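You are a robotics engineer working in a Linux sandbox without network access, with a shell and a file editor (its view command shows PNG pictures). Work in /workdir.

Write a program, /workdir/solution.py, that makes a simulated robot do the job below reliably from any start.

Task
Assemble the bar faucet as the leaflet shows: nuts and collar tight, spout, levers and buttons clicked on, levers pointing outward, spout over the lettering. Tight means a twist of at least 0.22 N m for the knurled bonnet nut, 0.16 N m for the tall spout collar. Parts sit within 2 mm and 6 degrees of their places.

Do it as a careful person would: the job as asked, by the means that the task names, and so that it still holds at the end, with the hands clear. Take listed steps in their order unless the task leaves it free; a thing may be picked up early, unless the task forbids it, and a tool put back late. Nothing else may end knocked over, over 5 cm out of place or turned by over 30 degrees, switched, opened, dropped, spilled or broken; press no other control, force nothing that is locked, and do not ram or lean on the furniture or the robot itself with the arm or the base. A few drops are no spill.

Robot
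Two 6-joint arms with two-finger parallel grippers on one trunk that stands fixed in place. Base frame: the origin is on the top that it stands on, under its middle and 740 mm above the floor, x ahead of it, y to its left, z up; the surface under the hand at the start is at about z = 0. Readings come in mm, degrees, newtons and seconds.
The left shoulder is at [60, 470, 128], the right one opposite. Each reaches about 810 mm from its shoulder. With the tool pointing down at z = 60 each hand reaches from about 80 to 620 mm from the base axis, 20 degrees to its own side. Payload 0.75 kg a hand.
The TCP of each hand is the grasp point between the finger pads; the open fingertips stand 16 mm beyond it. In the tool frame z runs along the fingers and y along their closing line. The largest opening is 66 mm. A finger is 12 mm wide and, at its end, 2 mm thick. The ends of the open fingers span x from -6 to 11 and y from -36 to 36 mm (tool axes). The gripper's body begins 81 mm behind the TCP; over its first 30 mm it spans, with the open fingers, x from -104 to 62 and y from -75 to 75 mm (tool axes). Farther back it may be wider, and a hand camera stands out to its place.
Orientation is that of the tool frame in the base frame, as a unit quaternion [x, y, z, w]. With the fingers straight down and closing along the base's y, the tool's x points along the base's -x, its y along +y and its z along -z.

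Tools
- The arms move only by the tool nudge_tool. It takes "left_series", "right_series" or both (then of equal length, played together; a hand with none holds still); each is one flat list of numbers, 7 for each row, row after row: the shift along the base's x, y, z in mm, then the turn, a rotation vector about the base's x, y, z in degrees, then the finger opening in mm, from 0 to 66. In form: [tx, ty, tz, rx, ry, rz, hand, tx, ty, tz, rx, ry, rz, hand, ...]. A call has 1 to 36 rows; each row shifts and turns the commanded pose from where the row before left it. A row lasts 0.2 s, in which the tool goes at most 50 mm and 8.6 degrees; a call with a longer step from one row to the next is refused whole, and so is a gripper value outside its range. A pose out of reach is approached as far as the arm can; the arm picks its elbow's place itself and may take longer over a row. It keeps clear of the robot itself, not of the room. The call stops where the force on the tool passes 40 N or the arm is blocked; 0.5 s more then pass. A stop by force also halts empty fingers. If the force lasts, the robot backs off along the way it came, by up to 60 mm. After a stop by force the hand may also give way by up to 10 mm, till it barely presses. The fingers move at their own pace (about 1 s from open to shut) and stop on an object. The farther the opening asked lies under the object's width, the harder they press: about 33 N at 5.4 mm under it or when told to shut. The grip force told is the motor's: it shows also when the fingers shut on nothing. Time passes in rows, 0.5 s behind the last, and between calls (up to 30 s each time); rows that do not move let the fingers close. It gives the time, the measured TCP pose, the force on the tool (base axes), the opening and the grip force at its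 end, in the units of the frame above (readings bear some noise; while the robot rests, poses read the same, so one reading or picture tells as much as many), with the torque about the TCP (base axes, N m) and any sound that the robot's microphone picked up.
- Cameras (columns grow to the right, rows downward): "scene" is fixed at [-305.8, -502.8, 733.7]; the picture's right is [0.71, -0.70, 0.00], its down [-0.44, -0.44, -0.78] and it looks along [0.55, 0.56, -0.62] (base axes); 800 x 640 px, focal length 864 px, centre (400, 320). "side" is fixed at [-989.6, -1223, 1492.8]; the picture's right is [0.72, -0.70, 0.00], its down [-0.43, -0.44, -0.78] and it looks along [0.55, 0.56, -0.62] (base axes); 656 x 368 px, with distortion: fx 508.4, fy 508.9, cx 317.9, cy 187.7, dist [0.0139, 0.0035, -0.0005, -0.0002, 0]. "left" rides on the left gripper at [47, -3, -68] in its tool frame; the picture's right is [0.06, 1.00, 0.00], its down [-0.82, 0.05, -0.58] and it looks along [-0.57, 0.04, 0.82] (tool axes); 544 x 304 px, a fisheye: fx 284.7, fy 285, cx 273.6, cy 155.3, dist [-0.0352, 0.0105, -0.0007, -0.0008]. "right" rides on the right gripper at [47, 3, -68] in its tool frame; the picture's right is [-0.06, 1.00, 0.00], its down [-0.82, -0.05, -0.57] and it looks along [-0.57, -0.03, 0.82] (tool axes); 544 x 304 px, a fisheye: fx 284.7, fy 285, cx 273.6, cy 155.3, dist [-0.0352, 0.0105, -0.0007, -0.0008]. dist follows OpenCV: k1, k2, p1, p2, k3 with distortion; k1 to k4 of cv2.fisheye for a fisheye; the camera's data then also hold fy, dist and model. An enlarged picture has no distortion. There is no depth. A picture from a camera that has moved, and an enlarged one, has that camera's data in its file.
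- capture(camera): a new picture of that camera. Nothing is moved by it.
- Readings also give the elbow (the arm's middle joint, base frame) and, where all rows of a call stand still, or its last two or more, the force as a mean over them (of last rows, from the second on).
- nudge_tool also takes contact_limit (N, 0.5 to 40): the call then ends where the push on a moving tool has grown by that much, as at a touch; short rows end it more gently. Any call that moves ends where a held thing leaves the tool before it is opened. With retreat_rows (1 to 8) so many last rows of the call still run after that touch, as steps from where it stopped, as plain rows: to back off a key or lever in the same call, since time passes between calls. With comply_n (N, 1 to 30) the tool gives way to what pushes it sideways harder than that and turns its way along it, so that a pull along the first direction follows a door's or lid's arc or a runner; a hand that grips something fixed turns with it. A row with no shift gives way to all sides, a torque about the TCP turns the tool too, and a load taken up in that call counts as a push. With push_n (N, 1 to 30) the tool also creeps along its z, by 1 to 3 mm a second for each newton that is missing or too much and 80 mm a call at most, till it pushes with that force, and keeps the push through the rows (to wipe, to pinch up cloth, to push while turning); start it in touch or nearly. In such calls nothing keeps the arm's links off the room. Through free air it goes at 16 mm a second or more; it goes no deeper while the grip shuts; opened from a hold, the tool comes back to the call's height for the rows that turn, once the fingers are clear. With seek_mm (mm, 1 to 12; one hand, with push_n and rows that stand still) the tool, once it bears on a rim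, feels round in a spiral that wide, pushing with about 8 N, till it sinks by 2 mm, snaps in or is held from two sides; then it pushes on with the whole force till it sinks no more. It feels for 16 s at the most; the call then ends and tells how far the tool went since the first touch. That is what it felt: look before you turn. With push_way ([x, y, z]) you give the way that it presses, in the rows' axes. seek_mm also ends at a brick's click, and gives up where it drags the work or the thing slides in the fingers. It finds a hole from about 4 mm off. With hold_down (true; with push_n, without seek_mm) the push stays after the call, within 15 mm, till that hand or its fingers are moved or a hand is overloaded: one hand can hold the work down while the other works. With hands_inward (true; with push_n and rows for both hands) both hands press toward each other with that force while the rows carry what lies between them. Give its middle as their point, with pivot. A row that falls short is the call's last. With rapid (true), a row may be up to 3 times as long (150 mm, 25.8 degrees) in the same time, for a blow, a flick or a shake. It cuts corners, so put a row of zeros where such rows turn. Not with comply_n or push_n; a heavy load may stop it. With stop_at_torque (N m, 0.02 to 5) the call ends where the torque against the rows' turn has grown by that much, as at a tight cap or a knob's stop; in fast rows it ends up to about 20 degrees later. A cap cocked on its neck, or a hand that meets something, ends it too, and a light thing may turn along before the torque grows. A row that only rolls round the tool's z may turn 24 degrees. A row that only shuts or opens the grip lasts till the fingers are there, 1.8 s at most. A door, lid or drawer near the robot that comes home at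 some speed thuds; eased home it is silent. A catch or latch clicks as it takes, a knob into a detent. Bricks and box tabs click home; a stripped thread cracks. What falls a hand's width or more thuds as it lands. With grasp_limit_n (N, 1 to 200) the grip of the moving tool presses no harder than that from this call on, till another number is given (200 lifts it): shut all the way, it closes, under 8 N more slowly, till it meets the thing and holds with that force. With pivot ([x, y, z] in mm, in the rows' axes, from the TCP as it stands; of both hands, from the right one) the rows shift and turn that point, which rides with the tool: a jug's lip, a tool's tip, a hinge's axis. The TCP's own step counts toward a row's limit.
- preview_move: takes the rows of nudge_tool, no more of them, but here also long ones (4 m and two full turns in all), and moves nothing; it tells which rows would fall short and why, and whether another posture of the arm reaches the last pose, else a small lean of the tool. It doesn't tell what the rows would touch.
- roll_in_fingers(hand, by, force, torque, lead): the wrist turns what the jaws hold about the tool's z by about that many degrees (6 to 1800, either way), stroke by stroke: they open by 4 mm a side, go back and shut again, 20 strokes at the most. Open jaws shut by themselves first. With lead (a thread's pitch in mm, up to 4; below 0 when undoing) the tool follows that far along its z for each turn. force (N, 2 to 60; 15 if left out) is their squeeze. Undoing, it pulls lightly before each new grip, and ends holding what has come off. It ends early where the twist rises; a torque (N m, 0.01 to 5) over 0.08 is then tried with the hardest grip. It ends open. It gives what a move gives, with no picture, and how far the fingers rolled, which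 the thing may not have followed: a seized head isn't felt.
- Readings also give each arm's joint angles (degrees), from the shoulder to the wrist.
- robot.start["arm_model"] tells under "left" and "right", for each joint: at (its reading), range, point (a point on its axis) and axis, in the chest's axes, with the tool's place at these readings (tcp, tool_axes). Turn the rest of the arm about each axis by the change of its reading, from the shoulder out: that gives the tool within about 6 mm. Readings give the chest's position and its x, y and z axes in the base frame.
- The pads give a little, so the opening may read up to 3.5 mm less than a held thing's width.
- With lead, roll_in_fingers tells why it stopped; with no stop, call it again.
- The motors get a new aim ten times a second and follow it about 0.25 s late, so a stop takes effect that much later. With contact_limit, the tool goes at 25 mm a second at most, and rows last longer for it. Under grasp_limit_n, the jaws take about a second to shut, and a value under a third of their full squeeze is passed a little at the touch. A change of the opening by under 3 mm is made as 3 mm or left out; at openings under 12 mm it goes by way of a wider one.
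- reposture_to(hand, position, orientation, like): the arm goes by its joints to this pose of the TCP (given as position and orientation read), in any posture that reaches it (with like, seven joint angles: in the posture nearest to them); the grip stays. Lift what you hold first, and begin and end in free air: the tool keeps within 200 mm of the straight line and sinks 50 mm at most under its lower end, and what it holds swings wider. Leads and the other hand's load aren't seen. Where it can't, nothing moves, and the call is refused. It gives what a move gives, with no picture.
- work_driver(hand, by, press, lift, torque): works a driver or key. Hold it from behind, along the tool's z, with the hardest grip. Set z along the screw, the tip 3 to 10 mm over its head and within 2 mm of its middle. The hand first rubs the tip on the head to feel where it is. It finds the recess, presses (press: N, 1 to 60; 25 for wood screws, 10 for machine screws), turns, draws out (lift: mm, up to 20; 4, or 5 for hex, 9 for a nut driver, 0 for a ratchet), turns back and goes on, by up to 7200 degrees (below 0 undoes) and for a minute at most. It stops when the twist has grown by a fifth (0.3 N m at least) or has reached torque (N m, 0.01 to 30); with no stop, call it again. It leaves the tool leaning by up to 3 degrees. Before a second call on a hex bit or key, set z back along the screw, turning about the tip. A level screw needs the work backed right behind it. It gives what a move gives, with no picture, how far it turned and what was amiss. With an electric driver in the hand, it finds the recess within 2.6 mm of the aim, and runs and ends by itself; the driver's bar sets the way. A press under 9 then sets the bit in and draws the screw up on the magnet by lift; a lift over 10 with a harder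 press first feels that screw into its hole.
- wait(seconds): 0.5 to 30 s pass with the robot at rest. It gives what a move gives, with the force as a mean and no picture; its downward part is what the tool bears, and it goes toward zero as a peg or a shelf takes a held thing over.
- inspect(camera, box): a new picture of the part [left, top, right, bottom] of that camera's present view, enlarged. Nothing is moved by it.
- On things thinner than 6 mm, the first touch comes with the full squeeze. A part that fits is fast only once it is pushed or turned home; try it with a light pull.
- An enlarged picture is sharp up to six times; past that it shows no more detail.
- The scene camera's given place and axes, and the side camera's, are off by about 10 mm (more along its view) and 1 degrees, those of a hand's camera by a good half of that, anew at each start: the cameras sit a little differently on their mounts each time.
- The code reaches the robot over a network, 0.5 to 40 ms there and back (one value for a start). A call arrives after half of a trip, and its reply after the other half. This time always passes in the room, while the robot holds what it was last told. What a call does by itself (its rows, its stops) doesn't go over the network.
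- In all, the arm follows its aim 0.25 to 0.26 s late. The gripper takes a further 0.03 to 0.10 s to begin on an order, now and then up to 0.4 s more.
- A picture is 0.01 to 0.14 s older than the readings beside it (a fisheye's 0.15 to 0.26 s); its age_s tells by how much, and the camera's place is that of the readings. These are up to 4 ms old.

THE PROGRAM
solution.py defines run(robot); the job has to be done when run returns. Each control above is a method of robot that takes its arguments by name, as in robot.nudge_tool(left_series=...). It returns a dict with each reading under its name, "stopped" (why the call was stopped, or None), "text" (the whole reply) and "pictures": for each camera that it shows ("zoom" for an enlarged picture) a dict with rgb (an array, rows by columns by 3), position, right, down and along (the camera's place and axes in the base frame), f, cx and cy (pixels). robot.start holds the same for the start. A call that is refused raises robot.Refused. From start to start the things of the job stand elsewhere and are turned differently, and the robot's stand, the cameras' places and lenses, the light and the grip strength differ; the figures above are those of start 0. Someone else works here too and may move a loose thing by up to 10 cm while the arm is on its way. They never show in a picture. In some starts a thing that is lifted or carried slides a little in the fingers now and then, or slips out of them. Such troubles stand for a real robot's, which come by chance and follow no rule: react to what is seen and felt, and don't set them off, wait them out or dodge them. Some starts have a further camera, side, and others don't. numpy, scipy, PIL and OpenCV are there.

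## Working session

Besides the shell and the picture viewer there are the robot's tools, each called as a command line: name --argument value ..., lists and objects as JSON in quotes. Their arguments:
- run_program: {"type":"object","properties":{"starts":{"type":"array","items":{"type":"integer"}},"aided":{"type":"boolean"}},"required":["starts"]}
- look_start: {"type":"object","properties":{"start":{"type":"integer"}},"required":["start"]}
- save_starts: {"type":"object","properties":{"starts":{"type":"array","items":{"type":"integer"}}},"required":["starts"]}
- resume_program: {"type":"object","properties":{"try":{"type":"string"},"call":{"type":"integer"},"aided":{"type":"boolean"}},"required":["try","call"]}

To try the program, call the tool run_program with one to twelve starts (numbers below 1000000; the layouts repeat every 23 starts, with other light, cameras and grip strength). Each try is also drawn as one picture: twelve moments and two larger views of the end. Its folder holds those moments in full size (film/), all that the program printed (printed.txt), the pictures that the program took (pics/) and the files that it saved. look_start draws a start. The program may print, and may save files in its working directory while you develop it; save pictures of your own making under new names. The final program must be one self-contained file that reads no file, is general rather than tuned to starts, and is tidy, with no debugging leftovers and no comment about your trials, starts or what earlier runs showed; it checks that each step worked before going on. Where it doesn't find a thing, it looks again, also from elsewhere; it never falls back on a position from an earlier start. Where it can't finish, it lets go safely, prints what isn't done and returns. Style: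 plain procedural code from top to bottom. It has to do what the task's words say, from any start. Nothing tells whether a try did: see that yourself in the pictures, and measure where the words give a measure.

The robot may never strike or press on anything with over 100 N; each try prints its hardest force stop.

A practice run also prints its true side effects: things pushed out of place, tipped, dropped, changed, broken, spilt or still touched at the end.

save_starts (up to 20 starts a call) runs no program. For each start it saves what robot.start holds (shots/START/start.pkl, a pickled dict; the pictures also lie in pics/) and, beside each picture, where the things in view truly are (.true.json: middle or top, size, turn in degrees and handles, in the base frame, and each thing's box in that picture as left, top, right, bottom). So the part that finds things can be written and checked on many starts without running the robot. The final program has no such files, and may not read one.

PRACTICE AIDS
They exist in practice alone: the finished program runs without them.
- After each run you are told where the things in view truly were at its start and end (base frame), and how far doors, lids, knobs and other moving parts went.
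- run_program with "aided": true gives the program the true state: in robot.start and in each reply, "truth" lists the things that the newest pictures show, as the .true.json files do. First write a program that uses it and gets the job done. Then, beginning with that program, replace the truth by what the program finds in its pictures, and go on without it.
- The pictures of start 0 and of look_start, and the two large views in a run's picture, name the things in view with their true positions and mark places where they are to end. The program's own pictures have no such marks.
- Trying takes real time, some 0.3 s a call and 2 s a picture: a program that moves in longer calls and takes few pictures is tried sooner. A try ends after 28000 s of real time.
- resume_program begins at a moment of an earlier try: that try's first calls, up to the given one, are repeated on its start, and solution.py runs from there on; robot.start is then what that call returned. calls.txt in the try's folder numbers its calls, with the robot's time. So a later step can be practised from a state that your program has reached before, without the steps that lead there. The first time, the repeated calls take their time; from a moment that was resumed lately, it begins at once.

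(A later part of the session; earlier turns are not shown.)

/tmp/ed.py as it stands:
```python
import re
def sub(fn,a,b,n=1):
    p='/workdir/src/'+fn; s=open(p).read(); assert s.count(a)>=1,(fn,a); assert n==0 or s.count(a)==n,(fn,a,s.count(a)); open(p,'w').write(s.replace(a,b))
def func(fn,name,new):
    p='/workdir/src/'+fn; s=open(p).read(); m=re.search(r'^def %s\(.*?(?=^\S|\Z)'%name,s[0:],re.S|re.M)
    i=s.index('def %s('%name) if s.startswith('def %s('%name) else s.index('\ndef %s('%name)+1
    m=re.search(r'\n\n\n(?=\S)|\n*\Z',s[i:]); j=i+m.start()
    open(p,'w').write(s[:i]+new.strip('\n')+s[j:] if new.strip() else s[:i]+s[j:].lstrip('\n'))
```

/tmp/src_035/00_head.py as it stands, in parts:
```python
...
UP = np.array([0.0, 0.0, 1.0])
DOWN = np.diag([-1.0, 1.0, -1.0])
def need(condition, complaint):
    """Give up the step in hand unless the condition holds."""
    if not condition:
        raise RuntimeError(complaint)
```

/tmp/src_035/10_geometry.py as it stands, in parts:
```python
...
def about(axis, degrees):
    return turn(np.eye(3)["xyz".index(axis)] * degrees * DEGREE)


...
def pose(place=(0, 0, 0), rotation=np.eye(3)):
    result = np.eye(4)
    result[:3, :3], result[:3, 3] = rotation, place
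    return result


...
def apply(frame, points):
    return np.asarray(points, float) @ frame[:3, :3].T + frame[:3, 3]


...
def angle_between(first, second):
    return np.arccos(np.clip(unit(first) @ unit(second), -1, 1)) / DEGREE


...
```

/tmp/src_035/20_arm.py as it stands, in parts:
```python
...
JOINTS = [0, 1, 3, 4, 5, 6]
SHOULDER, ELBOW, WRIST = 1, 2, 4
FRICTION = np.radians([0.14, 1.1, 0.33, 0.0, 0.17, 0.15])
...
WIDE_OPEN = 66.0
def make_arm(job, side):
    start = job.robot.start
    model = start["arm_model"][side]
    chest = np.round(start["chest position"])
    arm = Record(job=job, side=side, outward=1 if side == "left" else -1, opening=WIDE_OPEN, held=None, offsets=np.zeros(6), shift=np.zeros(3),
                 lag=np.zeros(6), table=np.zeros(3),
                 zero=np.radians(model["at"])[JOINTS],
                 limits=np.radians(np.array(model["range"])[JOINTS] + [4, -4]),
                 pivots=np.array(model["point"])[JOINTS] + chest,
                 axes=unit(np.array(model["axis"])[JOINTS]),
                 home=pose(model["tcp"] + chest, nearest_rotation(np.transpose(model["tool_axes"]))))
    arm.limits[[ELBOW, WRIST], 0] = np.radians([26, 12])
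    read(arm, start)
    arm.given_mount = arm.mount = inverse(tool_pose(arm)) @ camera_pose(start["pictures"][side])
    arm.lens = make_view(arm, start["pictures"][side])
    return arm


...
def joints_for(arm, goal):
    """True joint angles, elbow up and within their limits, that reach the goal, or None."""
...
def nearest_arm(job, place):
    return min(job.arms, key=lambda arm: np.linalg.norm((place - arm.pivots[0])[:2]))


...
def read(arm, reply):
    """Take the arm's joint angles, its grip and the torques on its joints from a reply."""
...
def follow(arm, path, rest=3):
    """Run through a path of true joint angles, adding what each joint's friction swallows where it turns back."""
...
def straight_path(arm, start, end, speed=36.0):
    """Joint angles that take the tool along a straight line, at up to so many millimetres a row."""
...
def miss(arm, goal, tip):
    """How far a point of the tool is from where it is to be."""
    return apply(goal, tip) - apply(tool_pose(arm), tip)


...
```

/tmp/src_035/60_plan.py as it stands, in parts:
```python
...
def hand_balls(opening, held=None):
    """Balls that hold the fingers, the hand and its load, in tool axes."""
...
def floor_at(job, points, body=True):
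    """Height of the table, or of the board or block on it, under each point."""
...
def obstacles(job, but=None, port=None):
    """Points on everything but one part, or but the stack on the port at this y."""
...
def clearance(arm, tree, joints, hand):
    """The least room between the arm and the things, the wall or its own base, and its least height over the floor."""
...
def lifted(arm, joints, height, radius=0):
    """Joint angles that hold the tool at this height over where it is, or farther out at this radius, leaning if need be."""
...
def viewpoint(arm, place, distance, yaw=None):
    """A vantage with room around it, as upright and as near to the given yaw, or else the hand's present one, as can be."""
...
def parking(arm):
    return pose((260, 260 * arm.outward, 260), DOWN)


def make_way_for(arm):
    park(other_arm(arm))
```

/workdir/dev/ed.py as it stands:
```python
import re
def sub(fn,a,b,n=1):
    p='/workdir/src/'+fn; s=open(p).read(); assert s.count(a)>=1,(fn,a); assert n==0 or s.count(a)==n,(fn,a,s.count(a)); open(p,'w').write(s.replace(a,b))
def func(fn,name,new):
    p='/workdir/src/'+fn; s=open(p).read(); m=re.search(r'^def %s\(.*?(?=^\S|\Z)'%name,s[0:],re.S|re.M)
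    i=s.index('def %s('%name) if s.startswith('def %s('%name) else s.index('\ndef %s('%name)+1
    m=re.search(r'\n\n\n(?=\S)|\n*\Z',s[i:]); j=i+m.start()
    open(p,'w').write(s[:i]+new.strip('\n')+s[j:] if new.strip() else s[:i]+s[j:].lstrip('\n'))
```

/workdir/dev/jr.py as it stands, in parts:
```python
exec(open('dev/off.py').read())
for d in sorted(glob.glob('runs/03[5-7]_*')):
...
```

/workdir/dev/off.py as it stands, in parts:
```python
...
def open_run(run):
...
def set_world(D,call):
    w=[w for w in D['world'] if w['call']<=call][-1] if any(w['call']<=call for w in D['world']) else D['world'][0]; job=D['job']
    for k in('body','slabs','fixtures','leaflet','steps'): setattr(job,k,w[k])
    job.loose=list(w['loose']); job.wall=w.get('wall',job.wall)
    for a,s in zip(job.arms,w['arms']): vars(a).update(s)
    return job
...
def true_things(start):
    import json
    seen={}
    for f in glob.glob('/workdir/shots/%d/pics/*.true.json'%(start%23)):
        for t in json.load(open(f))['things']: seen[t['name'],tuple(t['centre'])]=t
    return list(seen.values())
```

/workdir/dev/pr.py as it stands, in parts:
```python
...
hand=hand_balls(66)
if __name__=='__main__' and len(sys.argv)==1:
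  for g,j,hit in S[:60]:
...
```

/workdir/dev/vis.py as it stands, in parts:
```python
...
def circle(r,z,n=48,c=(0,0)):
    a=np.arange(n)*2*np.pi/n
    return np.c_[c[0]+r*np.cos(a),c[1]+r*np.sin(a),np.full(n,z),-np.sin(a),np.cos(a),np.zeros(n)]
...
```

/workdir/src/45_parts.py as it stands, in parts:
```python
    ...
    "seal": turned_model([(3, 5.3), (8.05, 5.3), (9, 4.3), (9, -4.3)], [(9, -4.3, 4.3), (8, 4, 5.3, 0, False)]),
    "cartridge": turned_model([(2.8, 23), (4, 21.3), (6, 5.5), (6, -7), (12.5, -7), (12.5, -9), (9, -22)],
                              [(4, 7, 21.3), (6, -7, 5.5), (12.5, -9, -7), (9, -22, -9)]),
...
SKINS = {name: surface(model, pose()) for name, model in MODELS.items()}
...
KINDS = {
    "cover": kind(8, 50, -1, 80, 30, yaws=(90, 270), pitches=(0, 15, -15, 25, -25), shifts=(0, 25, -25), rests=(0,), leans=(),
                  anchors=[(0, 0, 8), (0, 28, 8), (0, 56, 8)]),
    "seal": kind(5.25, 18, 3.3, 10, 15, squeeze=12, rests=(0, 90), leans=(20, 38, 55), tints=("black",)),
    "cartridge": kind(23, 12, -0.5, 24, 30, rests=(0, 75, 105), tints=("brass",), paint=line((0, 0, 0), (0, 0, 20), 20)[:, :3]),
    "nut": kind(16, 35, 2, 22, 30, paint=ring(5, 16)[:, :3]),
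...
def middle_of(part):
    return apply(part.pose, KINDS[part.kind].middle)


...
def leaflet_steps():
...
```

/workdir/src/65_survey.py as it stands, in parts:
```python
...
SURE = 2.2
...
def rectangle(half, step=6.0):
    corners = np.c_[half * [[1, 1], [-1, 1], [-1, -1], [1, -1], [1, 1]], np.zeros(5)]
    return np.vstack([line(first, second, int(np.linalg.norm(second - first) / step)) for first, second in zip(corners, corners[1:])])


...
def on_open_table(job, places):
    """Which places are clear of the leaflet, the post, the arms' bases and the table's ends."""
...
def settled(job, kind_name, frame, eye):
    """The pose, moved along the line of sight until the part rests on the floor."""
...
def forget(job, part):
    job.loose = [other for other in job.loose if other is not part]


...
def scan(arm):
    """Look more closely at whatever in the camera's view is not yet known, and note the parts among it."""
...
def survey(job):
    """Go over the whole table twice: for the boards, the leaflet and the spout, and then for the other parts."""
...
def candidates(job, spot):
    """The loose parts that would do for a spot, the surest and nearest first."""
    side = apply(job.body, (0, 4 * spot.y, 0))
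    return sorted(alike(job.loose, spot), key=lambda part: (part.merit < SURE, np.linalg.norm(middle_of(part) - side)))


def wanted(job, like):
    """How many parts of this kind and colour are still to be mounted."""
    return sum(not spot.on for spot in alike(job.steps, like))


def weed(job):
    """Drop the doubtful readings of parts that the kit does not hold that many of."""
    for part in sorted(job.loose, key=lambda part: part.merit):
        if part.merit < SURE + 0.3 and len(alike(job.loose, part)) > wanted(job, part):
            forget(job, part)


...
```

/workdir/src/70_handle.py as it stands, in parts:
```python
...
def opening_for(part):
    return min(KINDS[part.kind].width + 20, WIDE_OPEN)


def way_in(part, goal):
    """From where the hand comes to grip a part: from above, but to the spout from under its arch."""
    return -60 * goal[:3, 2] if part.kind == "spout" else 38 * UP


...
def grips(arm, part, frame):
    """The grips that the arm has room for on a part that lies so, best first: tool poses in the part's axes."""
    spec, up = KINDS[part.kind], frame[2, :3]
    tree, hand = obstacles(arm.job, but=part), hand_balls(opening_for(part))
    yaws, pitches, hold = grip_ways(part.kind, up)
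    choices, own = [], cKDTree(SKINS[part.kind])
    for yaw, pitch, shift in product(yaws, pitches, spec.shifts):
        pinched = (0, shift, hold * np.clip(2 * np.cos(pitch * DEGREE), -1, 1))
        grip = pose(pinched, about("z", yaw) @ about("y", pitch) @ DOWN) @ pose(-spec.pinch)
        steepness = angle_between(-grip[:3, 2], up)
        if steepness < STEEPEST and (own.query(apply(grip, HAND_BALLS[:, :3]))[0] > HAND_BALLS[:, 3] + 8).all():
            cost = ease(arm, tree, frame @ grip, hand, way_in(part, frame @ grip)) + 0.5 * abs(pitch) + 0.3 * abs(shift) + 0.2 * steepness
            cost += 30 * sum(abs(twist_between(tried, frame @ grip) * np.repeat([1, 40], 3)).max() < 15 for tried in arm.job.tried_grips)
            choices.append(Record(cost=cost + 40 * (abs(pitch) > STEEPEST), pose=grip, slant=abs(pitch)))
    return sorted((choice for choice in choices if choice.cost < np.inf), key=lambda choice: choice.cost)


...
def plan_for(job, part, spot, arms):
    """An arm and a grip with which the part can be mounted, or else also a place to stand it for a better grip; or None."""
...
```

```bash
cd /workdir && cp -r src /tmp/src_037 && python - <<'E'
exec(open('dev/ed.py').read())
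sub('20_arm.py',"    arm.limits[[ELBOW, WRIST], 0] = np.radians([26, 12])\n","    arm.limits[[WAIST, SHOULDER, ELBOW, WRIST], 0] = np.radians([-70, -40, 26, 12])\n    arm.limits[WAIST, 1] = np.radians(130)\n")
sub('20_arm.py',"SHOULDER, ELBOW, WRIST = 1, 2, 4","WAIST, SHOULDER, ELBOW, WRIST = 0, 1, 2, 4")
func('60_plan.py','travel','''
def route(arm, end):
    """A path to these joint angles that rises over whatever is in the way and reaches out where the elbow would meet the wall."""
    start = arm.joints + arm.offsets
    tree, hand = obstacles(arm.job), hand_balls(max(arm.width, arm.opening), arm.held)

    def room(joints):
        return min(clearance(arm, tree, joints, hand))

    enough, choices = min(20, room(start) - 2, room(end) - 2), []
    for height, radius in product((0, 130, 170, 210, 250, 290), (0, 330)):
        stops = [start, lifted(arm, start, height, radius), lifted(arm, end, height, radius), end]
        legs = [straight_path(arm, first, second) if abs(first - second).max() > 0.01 else []
                for first, second in zip(stops, stops[1:])]
        near, far = (min(map(room, leg), default=50) for leg in (legs[0] + legs[2], legs[1]))
        choices.append(Record(spare=min(near - enough, far - 20), least=min(near, far), path=sum(legs, []) or [end]))
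        if choices[-1].spare >= 0:
            break
    choices = [choice for choice in choices if choice.least > min(enough, 0) - 10]
    need(choices, f"the {arm.side} arm has no clear way there")
    return max(choices, key=lambda choice: choice.spare).path


def travel(arm, goal):
    end = joints_for(arm, goal)
    need(end is not None, f"the {arm.side} arm cannot reach there")
    follow(arm, route(arm, end))
    need(np.linalg.norm(miss(arm, goal, np.zeros(3))) < 22, f"the {arm.side} arm was held up on its way")
''')
func('65_survey.py','find','''
def look_around(job, place, yaw):
    arm = nearest_arm(job, place)
    make_way_for(arm)
    arm.opening = WIDE_OPEN
    travel(arm, viewpoint(arm, place * [1, 1, 0] + 36 * UP, 255, yaw))
    scan(arm)


def find(job, spot):
    """The parts for a spot; a missing one is looked for around where it was lost, then all over the table."""
    lost_at, job.lost_at = job.lost_at, None
    for yaw in (0, 120, -120, 60, -60):
        if lost_at is not None and sum(part.merit > SURE for part in candidates(job, spot)) < wanted(job, spot):
            look_around(job, lost_at, yaw)
    if not candidates(job, spot):
        survey(job)
    weed(job)
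    need(candidates(job, spot), f"no {spot.kind} is to be seen")
    return candidates(job, spot)
''')
sub('70_handle.py',"""        grip = pose(pinched, about("z", yaw) @ about("y", pitch) @ DOWN) @ pose(-spec.pinch)
""","""        grip = pose(pinched, about("z", yaw) @ about("y", pitch) @ DOWN) @ pose(-spec.pinch)
        tips = apply(frame @ grip, hand[:36, :3])
        grip = pose(up * np.clip(2.5 - (tips[:, 2] - floor_at(arm.job, tips)).min(), 0, 2.5)) @ grip
""")
E
sed -n 1,305p src/30_vision.py
```

```text
# ---------------------------------------------------------------- pictures

CELL = 2.0
CELLS = np.stack(np.mgrid[-40:660:CELL, -620:620:CELL], -1)
# Cross-sections of a finger in tool axes: z, least and greatest x, inner and outer y beyond half the opening.
FINGER = np.array([[15, -1.6, 8.6, -0.1, 1.2], [-25, -16.4, 16.4, 4, 19.5], [-36, -21, 25, 5, 21], [-62, -33, 25, 5, 21]])


def make_view(arm, picture):
    rgb = picture["rgb"]
    view = Record(arm=arm, rgb=rgb, size=np.array(rgb.shape[1::-1]), distances=None,
                  focal=np.array([picture["f"], picture.get("fy", picture["f"])]),
                  centre=np.array([picture["cx"], picture["cy"]]) - 0.5,
                  fisheye=picture["dist"] if picture.get("model") == "fisheye" else None,
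                  image=np.log(cv2.GaussianBlur(rgb.astype(np.float32), (0, 0), 0.9) + 30),
                  joints=solve(arm, pose(arm.shift) @ camera_pose(picture) @ inverse(arm.given_mount), arm.joints))
    view.tool = forward(arm, view.joints + arm.offsets)[0]
    view.pose = view.tool @ arm.mount
    view.mask = finger_mask(view, arm.width)
    return view


def look(arm, place=None, radius=None):
    """A picture from the hand's camera: all of it, or enlarged around a place."""
    robot = arm.job.robot
    if place is None:
        return make_view(arm, robot.capture(camera=arm.side)["pictures"][arm.side])
    point = apply(inverse(tool_pose(arm) @ arm.mount), place)
    half = np.clip(arm.lens.focal[0] * radius / np.linalg.norm(point), 45, arm.lens.size[1] / 2 - 1)
    middle = np.clip(to_pixels(arm.lens, point), half, arm.lens.size - half)
    box = [int(value) for value in (*(middle - half), *(middle + half))]
    return make_view(arm, robot.inspect(camera=arm.side, box=box)["pictures"]["zoom"])


def to_pixels(view, points):
    """Pixels of points given in the camera's axes."""
    if view.fisheye is None:
        return points[..., :2] / np.maximum(points[..., 2:], 1e-3) * view.focal + view.centre
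    sideways = np.maximum(np.hypot(points[..., :1], points[..., 1:2]), 1e-6)
    angle = np.arctan2(sideways, points[..., 2:])
    bent = angle * np.polyval([*view.fisheye[::-1], 1], angle * angle)
    return points[..., :2] / sideways * bent * view.focal + view.centre


def project(view, points):
    return to_pixels(view, apply(inverse(view.pose), points))


def sample(image, pixels):
    pixels = np.atleast_2d(pixels).astype(np.float32)
    grid = pixels if pixels.ndim == 3 else pixels[None]
    values = cv2.remap(image, grid, None, cv2.INTER_LINEAR, borderMode=cv2.BORDER_REPLICATE)
    return values if pixels.ndim == 3 else values[0]


def in_sight(view, pixels):
    inside = (pixels > 3).all(-1) & (pixels < view.size - 4).all(-1)
    return inside & (sample(view.mask, pixels) == 0) if inside.any() else inside


def finger_mask(view, width):
    """Which pixels the fingers cover."""
    mask = np.zeros(view.size[::-1], np.uint8)
    sections = np.vstack([np.linspace(first, second, 4) for first, second in zip(FINGER, FINGER[1:])])
    for side in (-1, 1):
        rims = [[(x, side * (width / 2 + y), z) for x in np.linspace(low, high, 4) for y in (inner, outer)]
                for z, low, high, inner, outer in sections]
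        for first, second in zip(rims, rims[1:]):
            cover(mask, project(view, apply(view.tool, first + second)))
    return cv2.dilate(mask, np.ones((int(view.focal[0] / 55) | 1,) * 2, np.uint8))


def cover(mask, pixels):
    return cv2.fillConvexPoly(mask, cv2.convexHull(np.clip(pixels, -2e4, 2e4).astype(np.int32)), 255)


def top_view(view, height):
    """The picture laid out on the cells of a level plane, and which of them it shows."""
    pixels = project(view, np.insert(CELLS, 2, height, 2))
    return sample(view.image, pixels), in_sight(view, pixels)


def best_rectangle(feature, half, margin, yaws):
    """The level pose of the rectangle whose cells stand out most against a margin around them."""
    steps = np.arange(-(np.hypot(*half) + margin) // CELL, (np.hypot(*half) + margin) // CELL + 2) * CELL
    offsets = np.stack(np.meshgrid(steps, steps, indexing="ij"), -1)
    best = (-np.inf, None)
    for yaw in yaws:
        beyond = (abs(offsets @ about("z", yaw)[:2, :2]) - half).max(2)
        inside, around = (beyond < 0) & (beyond > -2 * margin), (beyond >= 0) & (beyond < margin)
        response = cv2.filter2D(np.float32(feature), -1, np.float32(inside / inside.sum() - around / around.sum()))
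        if response.max() > best[0]:
            best = response.max(), pose((*CELLS.reshape(-1, 2)[response.argmax()], 0), about("z", yaw))
    return best[1]


# ---------------------------------------------------------------- fitting edge models to pictures

def ring(radius, z, y=0.0, count=28, x=0.0, arc=(0, 360), y_radius=None):
    """Edge points, each with its direction, around a level circle or oval."""
    angle = np.radians(arc[0] + (np.arange(count) + 0.5) / count * (arc[1] - arc[0]))
    cos, sin, zero, wide = np.cos(angle), np.sin(angle), np.zeros(count), y_radius or radius
    return np.c_[x + radius * cos, y + wide * sin, z + zero, unit(np.c_[-radius * sin, wide * cos, zero])]


def line(start, end, count):
    start, end = np.asarray(start, float), np.asarray(end, float)
    shares = (np.arange(count)[:, None] + 0.5) / count
    return np.c_[start + shares * (end - start), np.tile(unit(end - start), (count, 1))]


def rod(start, end, radius, outlined=True):
    """A solid cylinder: it hides edges, and its outline is an edge itself."""
    start, end = np.asarray(start, float), np.asarray(end, float)
    return Record(start=start, end=end, radius=radius, outlined=outlined)


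def post(radius, low, high, y=0.0, outlined=True):
    return rod((0, y, low), (0, y, high), radius, outlined)


def make_model(edges, rods=()):
    return Record(edges=np.vstack(edges), rods=list(rods))


def placed(model, frame):
    edges = np.c_[apply(frame, model.edges[:, :3]), model.edges[:, 3:] @ frame[:3, :3].T]
    return make_model([edges], [rod(apply(frame, r.start), apply(frame, r.end), r.radius, r.outlined) for r in model.rods])


def surface(model, frame):
    """Points all over a model's edges and rods."""
    points = [model.edges[:, :3]]
    for solid in model.rods:
        span = solid.end - solid.start
        rim = ring(solid.radius, 0, count=int(6 + solid.radius))[:, :2] @ np.linalg.svd(span[None])[2][1:]
        points += [centre + rim for centre in np.linspace(solid.start, solid.end, int(np.linalg.norm(span) / 6) + 2)]
    return apply(frame, np.vstack(points))


def hidden(points, eye, rods):
    result = np.zeros(len(points), bool)
    for solid in rods:
        length = np.linalg.norm(solid.end - solid.start)
        axis, offset, sight = (solid.end - solid.start) / length, points - solid.start, eye - points
        level, climb = offset @ axis, sight @ axis + 1e-6
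        offset, sight = offset - level[:, None] * axis, sight - climb[:, None] * axis
        first, second = (0.2 - level) / climb, (length - 0.2 - level) / climb
        enter, leave = np.maximum(np.minimum(first, second), 0), np.minimum(np.maximum(first, second), 1)
        nearest = np.clip(-(offset * sight).sum(1) / ((sight * sight).sum(1) + 1e-9), enter, leave)
        result |= (leave > enter) & (((offset + nearest[:, None] * sight) ** 2).sum(1) < (solid.radius - 0.15) ** 2)
    return result


def visible_edges(view, model, frame):
    """The model's edges and outlines that face the camera, in the base frame."""
    eye = apply(inverse(frame), view.pose[:3, 3])
    edges = [model.edges]
    for solid in model.rods:
        span, toward = solid.end - solid.start, eye - solid.start
        across = toward - unit(span) * (toward @ unit(span))
        distance = np.linalg.norm(across)
        count = int(np.linalg.norm(span) / 2.5 * distance / np.linalg.norm(toward))
        if solid.outlined and count and distance > 1.3 * solid.radius:
            cos = solid.radius / distance
            sideways = np.cross(unit(span), across) * np.sqrt(1 - cos * cos)
            for rim in (cos * (cos * across + sideways), cos * (cos * across - sideways)):
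                edges.append(line(solid.start + rim, solid.end + rim, count))
    edges = np.vstack(edges)
    return placed(make_model([edges[~hidden(edges[:, :3], eye, model.rods)]]), frame).edges


def edges_in_picture(view, model, frame):
    """Visible edge points, their pixels and normals, and how far a twist of the model moves them along these."""
    edges = visible_edges(view, model, frame)
    edges = edges[in_sight(view, project(view, edges[:, :3]))]
    points = edges[:, :3]
    pixels = project(view, points)
    slopes = np.stack([(project(view, points + 0.01 * axis) - pixels) * 100 for axis in np.eye(3)], 1)
    normals = unit(np.einsum("nji,nj->ni", slopes, edges[:, 3:])[:, ::-1] * [1, -1])
    slopes = np.einsum("nji,ni->nj", slopes, normals)
    return points, pixels, normals, np.c_[slopes, np.cross(points - frame[:3, 3], slopes)]


def edge_distances(view):
    """For eight directions, each pixel's distance from an edge of that direction."""
    if view.distances is None:
        slopes = [cv2.Sobel(view.image, -1, order, 1 - order, scale=500) for order in (1, 0)]
        strongest = (slopes[0] ** 2 + slopes[1] ** 2).argmax(2)[..., None]
        across, down = (np.take_along_axis(slope, strongest, 2)[..., 0] for slope in slopes)
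        edges = (cv2.Canny(across.astype(np.int16), down.astype(np.int16), 60, 110, L2gradient=True) > 0) & (view.mask == 0)
        direction = np.arctan2(down, across) * 8 / np.pi
        view.distances = np.stack([
            cv2.distanceTransform(np.uint8(~edges | (abs((direction - index + 4) % 8 - 4) >= 1)), cv2.DIST_L2, 3)
            for index in range(8)]).clip(0, 500)
    return view.distances


def closeness(view, pixels, normals, slack):
    """Mean nearness of edge points to picture edges of their direction, from 0 to 1."""
    direction = np.round(np.arctan2(normals[:, 1], normals[:, 0]) * 8 / np.pi).astype(int) % 8
    cells = np.clip(pixels + 0.5, 0, view.size - 1).astype(int)
    return (1 / (1 + (edge_distances(view)[direction, cells[..., 1], cells[..., 0]] / slack) ** 2)).mean(-1)


def scatter(covariance, count):
    return RANDOM.standard_normal((count, 6)) @ np.linalg.cholesky(covariance).T


def search(view, model, guess, covariance, keep=3):
    """The likeliest poses of a model near a guess, found by trying many and shaking the best."""
    points, _, normals, slopes = edges_in_picture(view, model, guess)
    if len(points) < 12:
        return []
    some = RANDOM.permutation(len(points))[:120]
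    camera = inverse(view.pose)
    points, normals = np.float32(points[some] - guess[:3, 3]), normals[some]
    prior, metric = np.linalg.inv(covariance), slopes.T @ slopes / len(slopes)

    def merit(twists, slack):
        rotations = np.float32(camera[:3, :3] @ Rotation.from_rotvec(twists[:, 3:]).as_matrix())
        moved = points @ rotations.transpose(0, 2, 1) + np.float32(apply(camera, guess[:3, 3] + twists[:, :3]))[:, None]
        return 100 * closeness(view, to_pixels(view, moved), normals, slack) - 0.5 * ((twists @ prior) * twists).sum(1)

    doubt = np.sqrt(np.trace(metric @ covariance))
    twists = np.vstack([np.zeros(6), scatter(1.5 * covariance, int(np.clip(30 * doubt ** 1.5, 200, 6000)))])
    slack = float(np.clip(doubt / 4, 1.5, 7))
    twists = twists[np.argsort(-merit(twists, slack))[:16]]
    for slack in np.geomspace(slack, 1.3, int(5 + slack)):
        trials = twists[:, None] + scatter(np.linalg.inv(3 * prior + 5 * metric / slack ** 2), 16 * 24).reshape(16, 24, 6)
        trials[:, 0] = twists
        merits = merit(trials.reshape(-1, 6), slack).reshape(16, 24)
        twists = trials[np.arange(16), merits.argmax(1)]
    best = []
    for twist in twists[np.argsort(-merits.max(1))]:
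        if len(best) < keep and all((twist - other) @ metric @ (twist - other) > 4 for other in best):
            best.append(twist)
    return [twisted(guess, twist) for twist in best]


def edge_peaks(view, pixels, normals, reach):
    """The three strongest picture edges along each normal: their offsets and weights."""
    steps = np.arange(-reach - 2, reach + 3)
    track = pixels[:, None] + steps[:, None] * normals[:, None]
    before, middle, after = (sample(view.image, track + shift * normals[:, None, ::-1] * [1, -1]) for shift in (-1.3, 0, 1.3))
    profile = (before + middle + after) / 3
    slope = np.linalg.norm(profile[:, 2:] - profile[:, :-2], axis=2) / 2
    crosswise = np.linalg.norm(after - before, axis=2)[:, 2:-2] / 2.6
    left, peak, right = slope[:, :-2], slope[:, 1:-1], slope[:, 2:]
    strength = np.maximum(peak - crosswise - 0.007, 0) * ((peak > left) & (peak >= right))
    offsets = steps[2:-2] + 0.5 * (left - right) / np.minimum(left - 2 * peak + right, -1e-6)
    order = np.argsort(-strength, 1)[:, :3]
    strength, offsets = np.take_along_axis(strength, order, 1), np.take_along_axis(offsets, order, 1)
    return np.where(strength > 0, offsets, 1e3), strength / (strength + 0.025)


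def refine(views, model, frame, guess, covariance):
    """Pull a model onto the edges of one or more pictures. The score is the share of its edges that were found."""
    prior = np.linalg.inv(covariance)
    for reach, slacks in ((7, (5, 3.5, 2.5, 1.8)), (3, (1.8, 1.5, 1.5))):
        found = []
        for view in views:
            _, pixels, normals, slopes = edges_in_picture(view, model, frame)
            if len(pixels):
                found.append((slopes, *edge_peaks(view, pixels, normals, reach)))
        if sum(len(item[0]) for item in found) < 12:
            return None
        slopes, offsets, weights = (np.vstack(item) for item in zip(*found))
        strayed, twist = twist_between(guess, frame), np.zeros(6)
        for slack in slacks:
            gaps = offsets - (slopes @ twist)[:, None]
            pulls = weights / (1 + (gaps / slack) ** 2) ** 2
            score = pulls.max(1).mean()
            pulls = pulls ** 2 / (pulls.sum(1, keepdims=True) + 1e-9) * 2 / slack ** 2
            information = (slopes.T * pulls.sum(1)) @ slopes
            twist += np.linalg.solve(information + prior, (pulls * gaps).sum(1) @ slopes - prior @ (twist + strayed))
        frame = twisted(frame, twist)
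    strayed += twist
    return Record(pose=frame, score=score, count=len(slopes), information=information,
                  merit=100 * score - 0.5 * strayed @ prior @ strayed)


def fit(views, model, guess, covariance, tries=1, good=0.75):
    """The best pose of a model near a guess, or None; the search starts anew from elsewhere till it is good."""
    best = None
    for twist in np.vstack([np.zeros(6), scatter(1.5 * covariance, tries - 1)]):
        fits = [refine(views, model, frame, guess, covariance) for frame in search(views[-1], model, twisted(guess, twist), covariance)]
        best = max(filter(None, [best, *fits]), key=lambda found: found.merit, default=None)
        if best and best.score > good:
            break
    return best


def evidence(view, model, frame):
    """How clearly a picture shows a model's edges, their weakest direction most; those that fall on each other count once."""
    _, pixels, normals, slopes = edges_in_picture(view, model, frame)
    if len(pixels) < 12:
        return 0.0
    offsets, weights = edge_peaks(view, pixels, normals, 3)
    hits = (weights / (1 + (offsets / 1.5) ** 2) ** 2).max(1)
    near = 1.5 * np.linalg.norm(slopes[:, :3], axis=1).max()
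    shares = 1 / np.exp(-((pixels[:, None] - pixels) ** 2).sum(2) / near ** 2).sum(1)
    shown = np.linalg.solve((normals.T * shares) @ normals + 0.1 * np.eye(2), (normals.T * shares * hits) @ normals)
    return (np.sort(np.linalg.eigvals(shown).real) @ [0.7, 0.3] - 0.2) * shares.sum() ** 0.5
```

```bash
cd /workdir && cat src/40_models.py src/50_calibrate.py
```

```text
# ---------------------------------------------------------------- the faucet's parts

PORT_SPACING = 50.8
PORT_TOP = 72.0
BLOCK_TOP = -36.2
BLOCK_HALF = np.array([60.2, 110.5])
LETTERING = -43.15


def block_edges():
    """The tap body's block and lettering; origin on top of the middle port, x away from the lettering, y toward HOT."""
    x, z, (depth, length) = LETTERING, BLOCK_TOP, BLOCK_HALF
    edges = [line((side * depth, -105, z - 1.6), (side * depth, 105, z - 1.6), 24) for side in (-1, 1)]
    edges += [line((-55, side * length, z - 1.6), (55, side * length, z - 1.6), 14) for side in (-1, 1)]
    edges += [line((x - 7, y, z), (x + (7 if y > 50 else 4), y, z), 4) for y in (73.1, 70.0, 63.2, 60.1, 35.8, 32.6)]
    edges += [line((x - 4, y, z), (x + 4, y, z), 4) for y in (-53.7, -56.5, -65.7, -68.5)]
    edges += [line((x + 7.6, 28.3, z), (x + 7.6, 40.3, z), 4), line((x - 6.8, -55, z), (x - 6.8, -63, z), 4)]
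    edges += [ring(7.9, z, 49.6, 16, x, y_radius=7.8), ring(5.4, z, 49.6, 12, x, y_radius=4.6),
              ring(7.0, z, -44.75, 16, x, y_radius=6.9), ring(4.7, z, -44.75, 12, x, y_radius=4.0),
              ring(7.0, z, -30.5, 10, x, (-10, 190), 6.9)]
    return edges


def port_model():
    rims = [ring(radius, z, count=20) for radius, z in ((9.45, -1.55), (10.5, 0), (12.6, 0), (13.55, -1.55))]
    return make_model(rims, [post(13.55, BLOCK_TOP, -1.3)])


def joined(models):
    return make_model([model.edges for model in models], [solid for model in models for solid in model.rods])


BARE_BODY = joined([make_model(block_edges())] + [placed(port_model(), pose((0, y * PORT_SPACING, 0))) for y in (-1, 0, 1)])


# ---------------------------------------------------------------- calibrating each arm on its fingers and on the tap body

SIGHT = np.array([-0.33, 0.0, 0.94])
# Six joint offsets, the twist of the camera's mount, and the body's x, y and yaw.
CALIBRATION_DOUBT = np.r_[np.radians([0.6, 0.8, 0.8, 2.5, 2.5, 2.5]), 6, 6, 6, np.radians([0.7] * 3), 40, 40, 0.3]
# Yaw, lean and distance of the pictures taken for it.
CALIBRATION_VIEWS = [(0, 0, 250), (40, 0, 180), (85, 0, 200), (60, 20, 360), (20, 25, 180), (-30, 10, 240), (-80, 0, 190),
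                     (-20, 0, 150)]


def tool_rotation(arm, place, yaw, lean):
    """Fingers down, turned by the yaw and pointing away from the arm's base by the lean."""
    outward = unit((place - arm.pivots[0]) * [1, 1, 0])
    return turn(np.cross(outward, UP) * lean * DEGREE) @ about("z", yaw) @ DOWN


def vantage(arm, place, distance, yaw, lean):
    """The tool pose from which the camera sees the place clear of the fingers."""
    rotation = tool_rotation(arm, place, yaw, lean)
    return pose(place - rotation @ (arm.mount[:3, 3] + distance * SIGHT), rotation)


def face(arm, place, distance, yaw, lean=0):
    """Go straight to a vantage, leaning further outward if it is out of reach."""
    goals = [vantage(arm, place, distance, yaw, lean + more) for more in range(0, 50, 5)]
    move(arm, next((goal for goal in goals if joints_for(arm, goal) is not None), goals[0]))


def body_at(x, y, yaw):
    return pose((x, y, PORT_TOP), turn(UP * yaw))


def finger_model(width):
    edges = []
    for side in (-1, 1):
        corners = np.array([[15.3, 16.9, -19.8], [8.6, 1.1, 14.7], [8.6, -0.1, 14.7], [-1.6, -0.1, 14.7], [-14.4, 3.5, -19.8]])
        corners = (corners + [0, width / 2, 0]) * [1, side, 1]
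        edges += [line(corners[0], corners[1], 16), line(corners[2], corners[3], 10), line(corners[3], corners[4], 16)]
    return make_model(edges)


def calibration_gap(arm, state, sighting):
    """The twist from where a picture shows the fingers or the body to where the calibration has them."""
    tool = forward(arm, sighting.joints + state[:6])[0]
    seen = tool @ twisted(arm.given_mount, state[6:12]) @ sighting.relative
    return twist_between(seen, tool if sighting.fingers else body_at(*state[12:]))


def calibration_slopes(arm, state, sighting):
    gap = calibration_gap(arm, state, sighting)
    steps = CALIBRATION_DOUBT * 1e-3
    return gap, np.transpose([calibration_gap(arm, state + step, sighting) - gap for step in np.diag(steps)]) / steps


def adjust(arm, calibration):
    """Fit the arm's offsets, the camera's mount and the body's place to all sightings so far."""
    state = calibration.state
    for _ in range(3):
        information = np.diag(CALIBRATION_DOUBT ** -2.0)
        pull = -information @ np.r_[state[:12], np.zeros(3)]
        for sighting in calibration.sightings:
            gap, slopes = calibration_slopes(arm, state, sighting)
            sighting.misfit = gap @ sighting.weight @ gap
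            weight = sighting.weight / (1 + sighting.misfit / 20 * (sighting.passes > 1))
            information += slopes.T @ weight @ slopes
            pull -= slopes.T @ weight @ gap
            sighting.passes += 1
        state = state + np.linalg.solve(information, pull)
    calibration.state, calibration.doubt = state, np.linalg.inv(information)
    calibration.body = body_at(*state[12:])
    arm.offsets, arm.mount = state[:6].copy(), twisted(arm.given_mount, state[6:12])


def add_sighting(arm, calibration, view, model, guess, fingers=False):
    """Fit a model where the calibration expects it and, if it is there, learn from it."""
    sighting = Record(joints=view.joints, relative=inverse(view.pose) @ guess, fingers=fingers, passes=0)
    slopes = calibration_slopes(arm, calibration.state, sighting)[1]
    floor = spread(0.25, 0.25, 0.08, 0.08)
    found = fit([view], model, guess, 1.5 * slopes @ calibration.doubt @ slopes.T + 9 * floor, *((30, 0.8) if fingers else (5, 0.6)))
    if found is None or found.score < 0.4 or found.count < 60:
        return False
    sighting.relative = inverse(view.pose) @ found.pose
    sighting.weight = np.linalg.inv(np.linalg.inv(found.information + 1e-6 * np.eye(6)) + floor)
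    calibration.sightings.append(sighting)
    adjust(arm, calibration)
    return True


def sight_fingers(arm, calibration):
    view = look(arm, tool_pose(arm)[:3, 3], 60)
    view.mask[:] = 0
    return add_sighting(arm, calibration, view, finger_model(arm.width), view.tool, fingers=True)


def spot_body(view):
    """The x, y and yaw at which a picture shows a row of three brass ports."""
    image, seen = top_view(view, PORT_TOP - 12)
    seen &= np.linalg.norm(CELLS - view.pose[:2, 3], axis=2) < 1.2 * view.pose[2, 3]
    warmth = (image[..., 0] + image[..., 1]) / 2 - image[..., 2]
    frame = best_rectangle(np.clip(warmth - np.median(warmth[seen]), 0, 0.7) * seen, (14, 64), 14, range(-45, 46, 3))
    return (*frame[:2, 3], np.arctan2(frame[1, 0], frame[0, 0]))


def calibrate(arm):
    """Find the arm's joint offsets and its camera's mount from pictures; gives the tap body's x, y and yaw."""
    for first_yaw in (0, 30, -30, 60):
        arm.offsets, arm.mount = np.zeros(6), arm.given_mount
        calibration = Record(state=np.zeros(15), doubt=np.diag(CALIBRATION_DOUBT ** 2), sightings=[])
        face(arm, np.array([290.0, 0, 50]), 290, -arm.outward * first_yaw)
        spot = sight_fingers(arm, calibration) and spot_body(look(arm))
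        if not spot:
            continue
        calibration.state[12:] = spot
        calibration.doubt[12:, 12:] = np.diag([5, 5, 3 * DEGREE]) ** 2
        body = body_at(*spot)
        if not add_sighting(arm, calibration, look(arm, apply(body, (0, 0, -20)), 140), BARE_BODY, body):
            continue
        for index, (yaw, lean, distance) in enumerate(CALIBRATION_VIEWS):
            body = calibration.body
            face(arm, apply(body, (-15, 25 * arm.outward, -20)), distance, -arm.outward * yaw, lean)
            add_sighting(arm, calibration, look(arm, apply(body, (-10, 0, -20)), 110), BARE_BODY, body)
            if index % 3 == 0:
                sight_fingers(arm, calibration)
        good = [sighting.fingers for sighting in calibration.sightings if sighting.misfit < 25]
        if good.count(True) >= 2 and good.count(False) >= 6:
            return calibration.state[12:]
    need(False, "the tap body was not found")


def rebase(arm, seen, agreed):
    """Turn and shift the arm's model so that it has the tap body where both arms agree it is."""
    arm.offsets[0] += (agreed[2] - seen[2]) * arm.axes[0, 2]
    base = arm.pivots[0]
    arm.shift = body_at(*agreed)[:3, 3] - base - turn(UP * (agreed[2] - seen[2])) @ (body_at(*seen)[:3, 3] - base)
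    arm.pivots, arm.home = arm.pivots + arm.shift, pose(arm.shift) @ arm.home
```

```bash
cd /workdir && python - <<'E'
exec(open('dev/ed.py').read())
sub('70_handle.py',"hand[:36, :3]","hand[hand[:, 2] > 0, :3]")
E
cat > dev/dist.py <<'E'
exec(open('dev/off.py').read())
im=np.full((760,1300,3),255,np.uint8)
cols={'cover':(0,0,0),'seal':(200,0,200),'cartridge':(0,160,200),'nut':(0,140,0),'collar':(255,128,0),'lever':(0,0,255),'button':(255,0,0),'spout':(100,100,100),'body':(0,200,200),'board':(180,180,180)}
P=lambda x,y:(int(650-y),int(680-x))
for s in (1,-1):
    cv2.circle(im,P(60,470*s),100,(150,150,150),1); cv2.circle(im,P(60,470*s),580,(220,220,220),1)
for L in range(12):
    T=true_things(L)
    pts=np.array([t['centre'] for t in T if 'board' not in t['name'] and 'body' not in t['name']]); d=np.linalg.norm(pts[:,None,:2]-pts[None,:,:2],axis=2)+np.eye(len(pts))*999
    print(L,'min gap',np.sort(d.min(1))[:6:2].round(),[ (t['name'][:6],t['centre'][:2]) for t in T if 'board' in t['name'] or 'body' in t['name']])
    for t in T:
        k=[c for c in cols if c in t['name']][-1]
        cv2.circle(im,P(*t['centre'][:2]),5,cols[k],-1); cv2.putText(im,k[:3]+str(L),P(t['centre'][0]+6,t['centre'][1]),0,.3,cols[k],1)
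cv2.imwrite('m0.png',im)
E
python dev/dist.py
```

```text
0 min gap [58. 60. 69.] [('brass ', [248.0, 7.0]), ('spout ', [285.0, -240.0])]
1 min gap [60. 63. 77.] [('brass ', [330.0, -1.0]), ('valve ', [332.0, 263.0])]
2 min gap [ 60.  70. 101.] [('brass ', [275.0, -40.0]), ('spout ', [285.0, -290.0])]
3 min gap [48. 60. 90.] [('brass ', [307.0, 2.0]), ('spout ', [335.0, -240.0])]
4 min gap [60. 69. 76.] [('brass ', [321.0, 10.0]), ('spout ', [335.0, -240.0])]
5 min gap [60. 60. 69.] [('brass ', [289.0, -30.0]), ('valve ', [292.0, 215.0])]
6 min gap [54. 58. 60.] [('brass ', [303.0, -44.0]), ('valve ', [285.0, 210.0])]
7 min gap [47. 60. 71.] [('brass ', [261.0, -42.0]), ('spout ', [285.0, -290.0])]
8 min gap [45. 59. 60.] [('brass ', [274.0, -36.0]), ('valve ', [313.0, 207.0])]
9 min gap [60. 64. 80.] [('brass ', [325.0, 10.0]), ('valve ', [335.0, 260.0])]
10 min gap [54. 60. 60.] [('brass ', [301.0, 6.0]), ('spout ', [335.0, -240.0])]
11 min gap [53. 60. 76.] [('brass ', [325.0, 10.0]), ('spout ', [335.0, -240.0])]
```

View /workdir/m0.png

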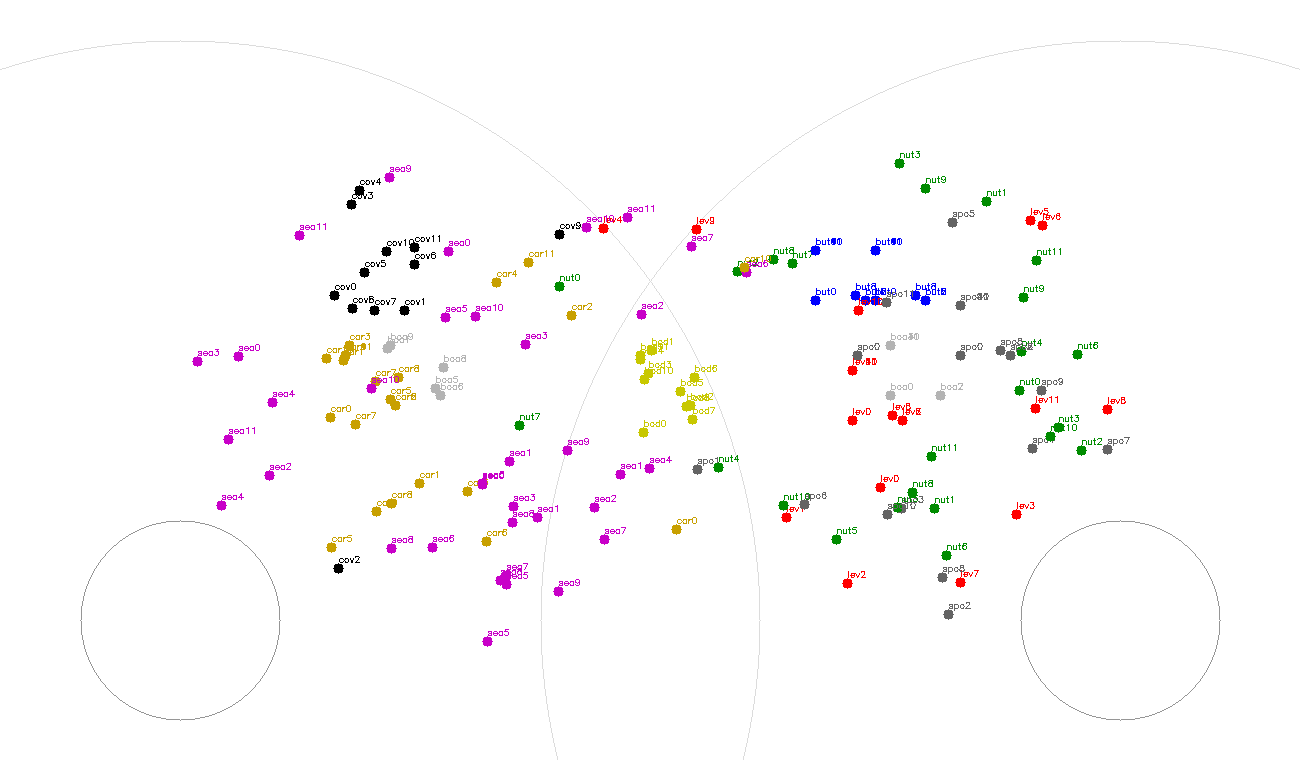

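```bash
cd /workdir && cat > dev/mc.py <<'E'
exec(open('dev/off.py').read())
rng=np.random.default_rng(int(sys.argv[1])); N=int(sys.argv[2]); only=sys.argv[3].split(',') if len(sys.argv)>3 else None
pool=np.array([t['centre'][:2] for L in range(12) for t in true_things(L) if 'board' not in t['name'] and 'body' not in t['name'] and 'goose' not in t['name']])
runs=[open_run(d[5:]) for d in sorted(glob.glob('runs/037_*'))]
for D in runs:
    D['w']=[w for w in D['world'] if 'carry_out' in w['tag']][0]; D['move']=D['view']=D['views']=D['fits']=D['fit']=None
def at(arm,goal): arm.joints=joints_for(arm,goal)-arm.offsets
for n in range(N):
    D=runs[rng.integers(len(runs))]; job=set_world(D,D['w']['call']); job.loose=[Record(**vars(p)) for p in job.loose]; job.steps=leaflet_steps()
    k=rng.choice([i for i,s in enumerate(job.steps[:-1]) if not only or s.kind in only]); spot=job.steps[k]
    for s in job.steps[:k]:
        c=candidates(job,s)
        if c: forget(job,c[0])
        s.on=True; s.seat=pose((0,s.y,s.height),about('z',s.yaws[0]))
    c=candidates(job,spot)
    if not c: continue
    part=c[0]; left=spot.kind in('cover','seal','cartridge')
    tree=obstacles(job,but=part)
    for _ in range(500):
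        p=pool[rng.integers(len(pool))]+rng.uniform(-35,35,2)
        if (p[1]>0)!=left and abs(p[1])>100: continue
        R=about('z',rng.uniform(0,360))@about('x',90*(spot.kind=='collar'))
        f=pose((*p,50),R)@pose(-np.array(KINDS[spot.kind].middle)); f=settled(job,spot.kind,f,f[:3,3]+UP*300); part.pose=f
        sk=apply(f,SKINS[spot.kind]); fl=floor_at(job,sk)
        if tree.query(sk)[0].min()>14 and on_open_table(job,sk).all() and fl.max()<15 and np.ptp(fl)<1: break
    else: continue
    for a in job.arms: at(a,parking(a)); a.held=None; a.width=a.opening=66
    t=time.time(); plan=plan_for(job,part,spot,job.arms); msg=''
    arm=plan.arm if plan else nearest_arm(job,middle_of(part))
    try:
        g=viewpoint(arm,middle_of(part),145+KINDS[part.kind].reach); route(arm,joints_for(arm,g)); at(arm,g)
        msg='vp d%.0f lean %.0f'%(np.linalg.norm(apply(g,arm.mount[:3,3])-middle_of(part)),angle_between(g[:3,2],-UP))
        if plan:
            arm.opening=arm.width=opening_for(part); g=pose(way_in(part,part.pose@plan.grip))@part.pose@plan.grip; route(arm,joints_for(arm,g))
    except RuntimeError as e: msg+=' FAIL '+str(e)
    print('%s %-9s'%(D['dir'][-2:],spot.kind),middle_of(part).round(),'gap %.0f'%tree.query(sk)[0].min(),'base %.0f'%min(np.hypot(*(middle_of(part)-a.pivots[0])[:2]) for a in job.arms),plan and '%s c%.0f sl%.0f %s'%(plan.arm.side,getattr(plan,'cost',-1),angle_between(plan.grip[:3,2],-UP),'' if plan.place is None else 'place') or 'FAIL no plan (%d grips)'%sum(len(grips(a,part,part.pose)) for a in job.arms),msg,'%.1fs'%(time.time()-t),flush=True)
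    if not plan or 'FAIL' in msg: pickle.dump((D['dir'],k,part.pose),open('/tmp/mc_%s_%d.pkl'%(sys.argv[1],n),'wb'))
E
(timeout 560 python dev/mc.py 1 400 > /tmp/mc1.txt 2>&1 & timeout 560 python dev/mc.py 2 400 cover,collar,lever > /tmp/mc2.txt 2>&1; wait); for f in /tmp/mc1.txt /tmp/mc2.txt; do awk '{print $2}' $f | sort | uniq -c | tr '\n' ' '; echo; grep -n FAIL $f; done; tail -3 /tmp/mc1.txt
```

```text
     34 button      29 cartridge       7 collar      25 cover      30 lever      28 nut      43 seal 
76:24 lever     [ 359. -300.   23.] gap 22 base 341 FAIL no plan (0 grips) vp d226 lean 0 1.2s
    100 collar     104 cover     196 lever 
103:25 collar    [ 181. -123.   17.] gap 17 base 370 FAIL no plan (0 grips) vp d170 lean 0 0.3s
145:24 collar    [ 170. -377.   17.] gap 24 base 142 FAIL no plan (0 grips) vp d170 lean 15 0.4s
159:24 cover     [421.  74.   8.] gap 19 base 544 FAIL no plan (0 grips) vp d224 lean 0 0.6s
169:30 collar    [194.  87.  17.] gap 17 base 403 FAIL no plan (0 grips) vp d170 lean 0 0.4s
234:t9 collar    [413.  63.  17.] gap 14 base 538 FAIL no plan (0 grips) vp d170 lean 0 0.4s
243:25 collar    [ 309. -360.   27.] gap 30 base 275 FAIL no plan (0 grips) vp d260 lean 0 0.5s
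246:30 cover     [209. 444.   8.] gap 23 base 144 FAIL no plan (0 grips) vp d224 lean 0 0.6s
325:t9 collar    [ 364. -285.   27.] gap 35 base 352 FAIL no plan (0 grips) vp d210 lean 10 0.6s
375:26 lever     [ 363. -299.   23.] gap 18 base 353 FAIL no plan (0 grips) vp d226 lean 10 1.3s
386:29 collar    [ 200. -465.   17.] gap 15 base 137 FAIL no plan (0 grips) vp d210 lean 0 0.5s
t8 cartridge [299. 228.  32.] gap 142 base 348 left c-1 sl0 place vp d168 lean 0 4.3s
t9 button    [ 291. -275.   15.] gap 102 base 299 right c33 sl0  vp d194 lean 0 4.2s
10 button    [ 129. -183.    5.] gap 142 base 296 right c14 sl0  vp d154 lean 0 4.5s
```

```bash
cd /workdir && cat > dev/mf.py <<'E'
exec(open('dev/off.py').read())
def load(f):
    d,k,P=pickle.load(open(f,'rb')); D=open_run(d[5:]); w=[w for w in D['world'] if 'carry_out' in w['tag']][0]; job=set_world(D,w['call']); job.steps=leaflet_steps(); spot=job.steps[k]
    for s in job.steps[:k]:
        c=candidates(job,s)
        if c: forget(job,c[0])
        s.on=True; s.seat=pose((0,s.y,s.height),about('z',s.yaws[0]))
    part=candidates(job,spot)[0]; part.pose=P
    return job,spot,part
if __name__=='__main__':
  ims=[]
  for f in sorted(glob.glob('/tmp/mc_*.pkl')):
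    job,spot,part=load(f); c=middle_of(part)
    im=np.full((320,320,3),255,np.uint8); Q=lambda p:(int(160-(p[1]-c[1])),int(160-(p[0]-c[0])))
    for s in job.slabs: cv2.polylines(im,[np.int32([Q(p) for p in apply(s.pose,rectangle(s.half)[:,:3])])],True,(200,200,200))
    for p in obstacles(job,but=part).data: cv2.circle(im,Q(p),1,(255,int(min(255,p[2]*1.5)),0),-1)
    for p in apply(part.pose,SKINS[part.kind]): cv2.circle(im,Q(p),1,(0,0,255),-1)
    cv2.putText(im,f[8:-4]+' %s %s'%(part.kind,c[:2].round()),(3,12),0,.45,(0,0,0)); ims.append(im)
    print(f,part.kind,[len(grips(a,part,part.pose)) for a in job.arms],end=' ')
    keep=opening_for
    opening_for=lambda part:KINDS[part.kind].width+9
    print('narrow',[len(grips(a,part,part.pose)) for a in job.arms]); opening_for=keep
  ims+=[ims[0]*0]*(-len(ims)%4); cv2.imwrite('m0.png',np.vstack([np.hstack(ims[i:i+4]) for i in range(0,len(ims),4)]))
E
python dev/mf.py
```

```text
/tmp/mc_1_76.pkl lever [0, 0] narrow [0, 0]
/tmp/mc_2_102.pkl collar [0, 0] narrow [0, 1]
/tmp/mc_2_144.pkl collar [0, 0] narrow [0, 4]
/tmp/mc_2_158.pkl cover [0, 0] narrow [0, 0]
/tmp/mc_2_168.pkl collar [0, 0] narrow [3, 1]
/tmp/mc_2_233.pkl collar [0, 0] narrow [4, 0]
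/tmp/mc_2_242.pkl collar [0, 0] narrow [0, 0]
/tmp/mc_2_245.pkl cover [0, 0] narrow [0, 0]
/tmp/mc_2_324.pkl collar [0, 0] narrow [0, 2]
/tmp/mc_2_374.pkl lever [0, 0] narrow [0, 1]
/tmp/mc_2_385.pkl collar [0, 0] narrow [0, 0]
```

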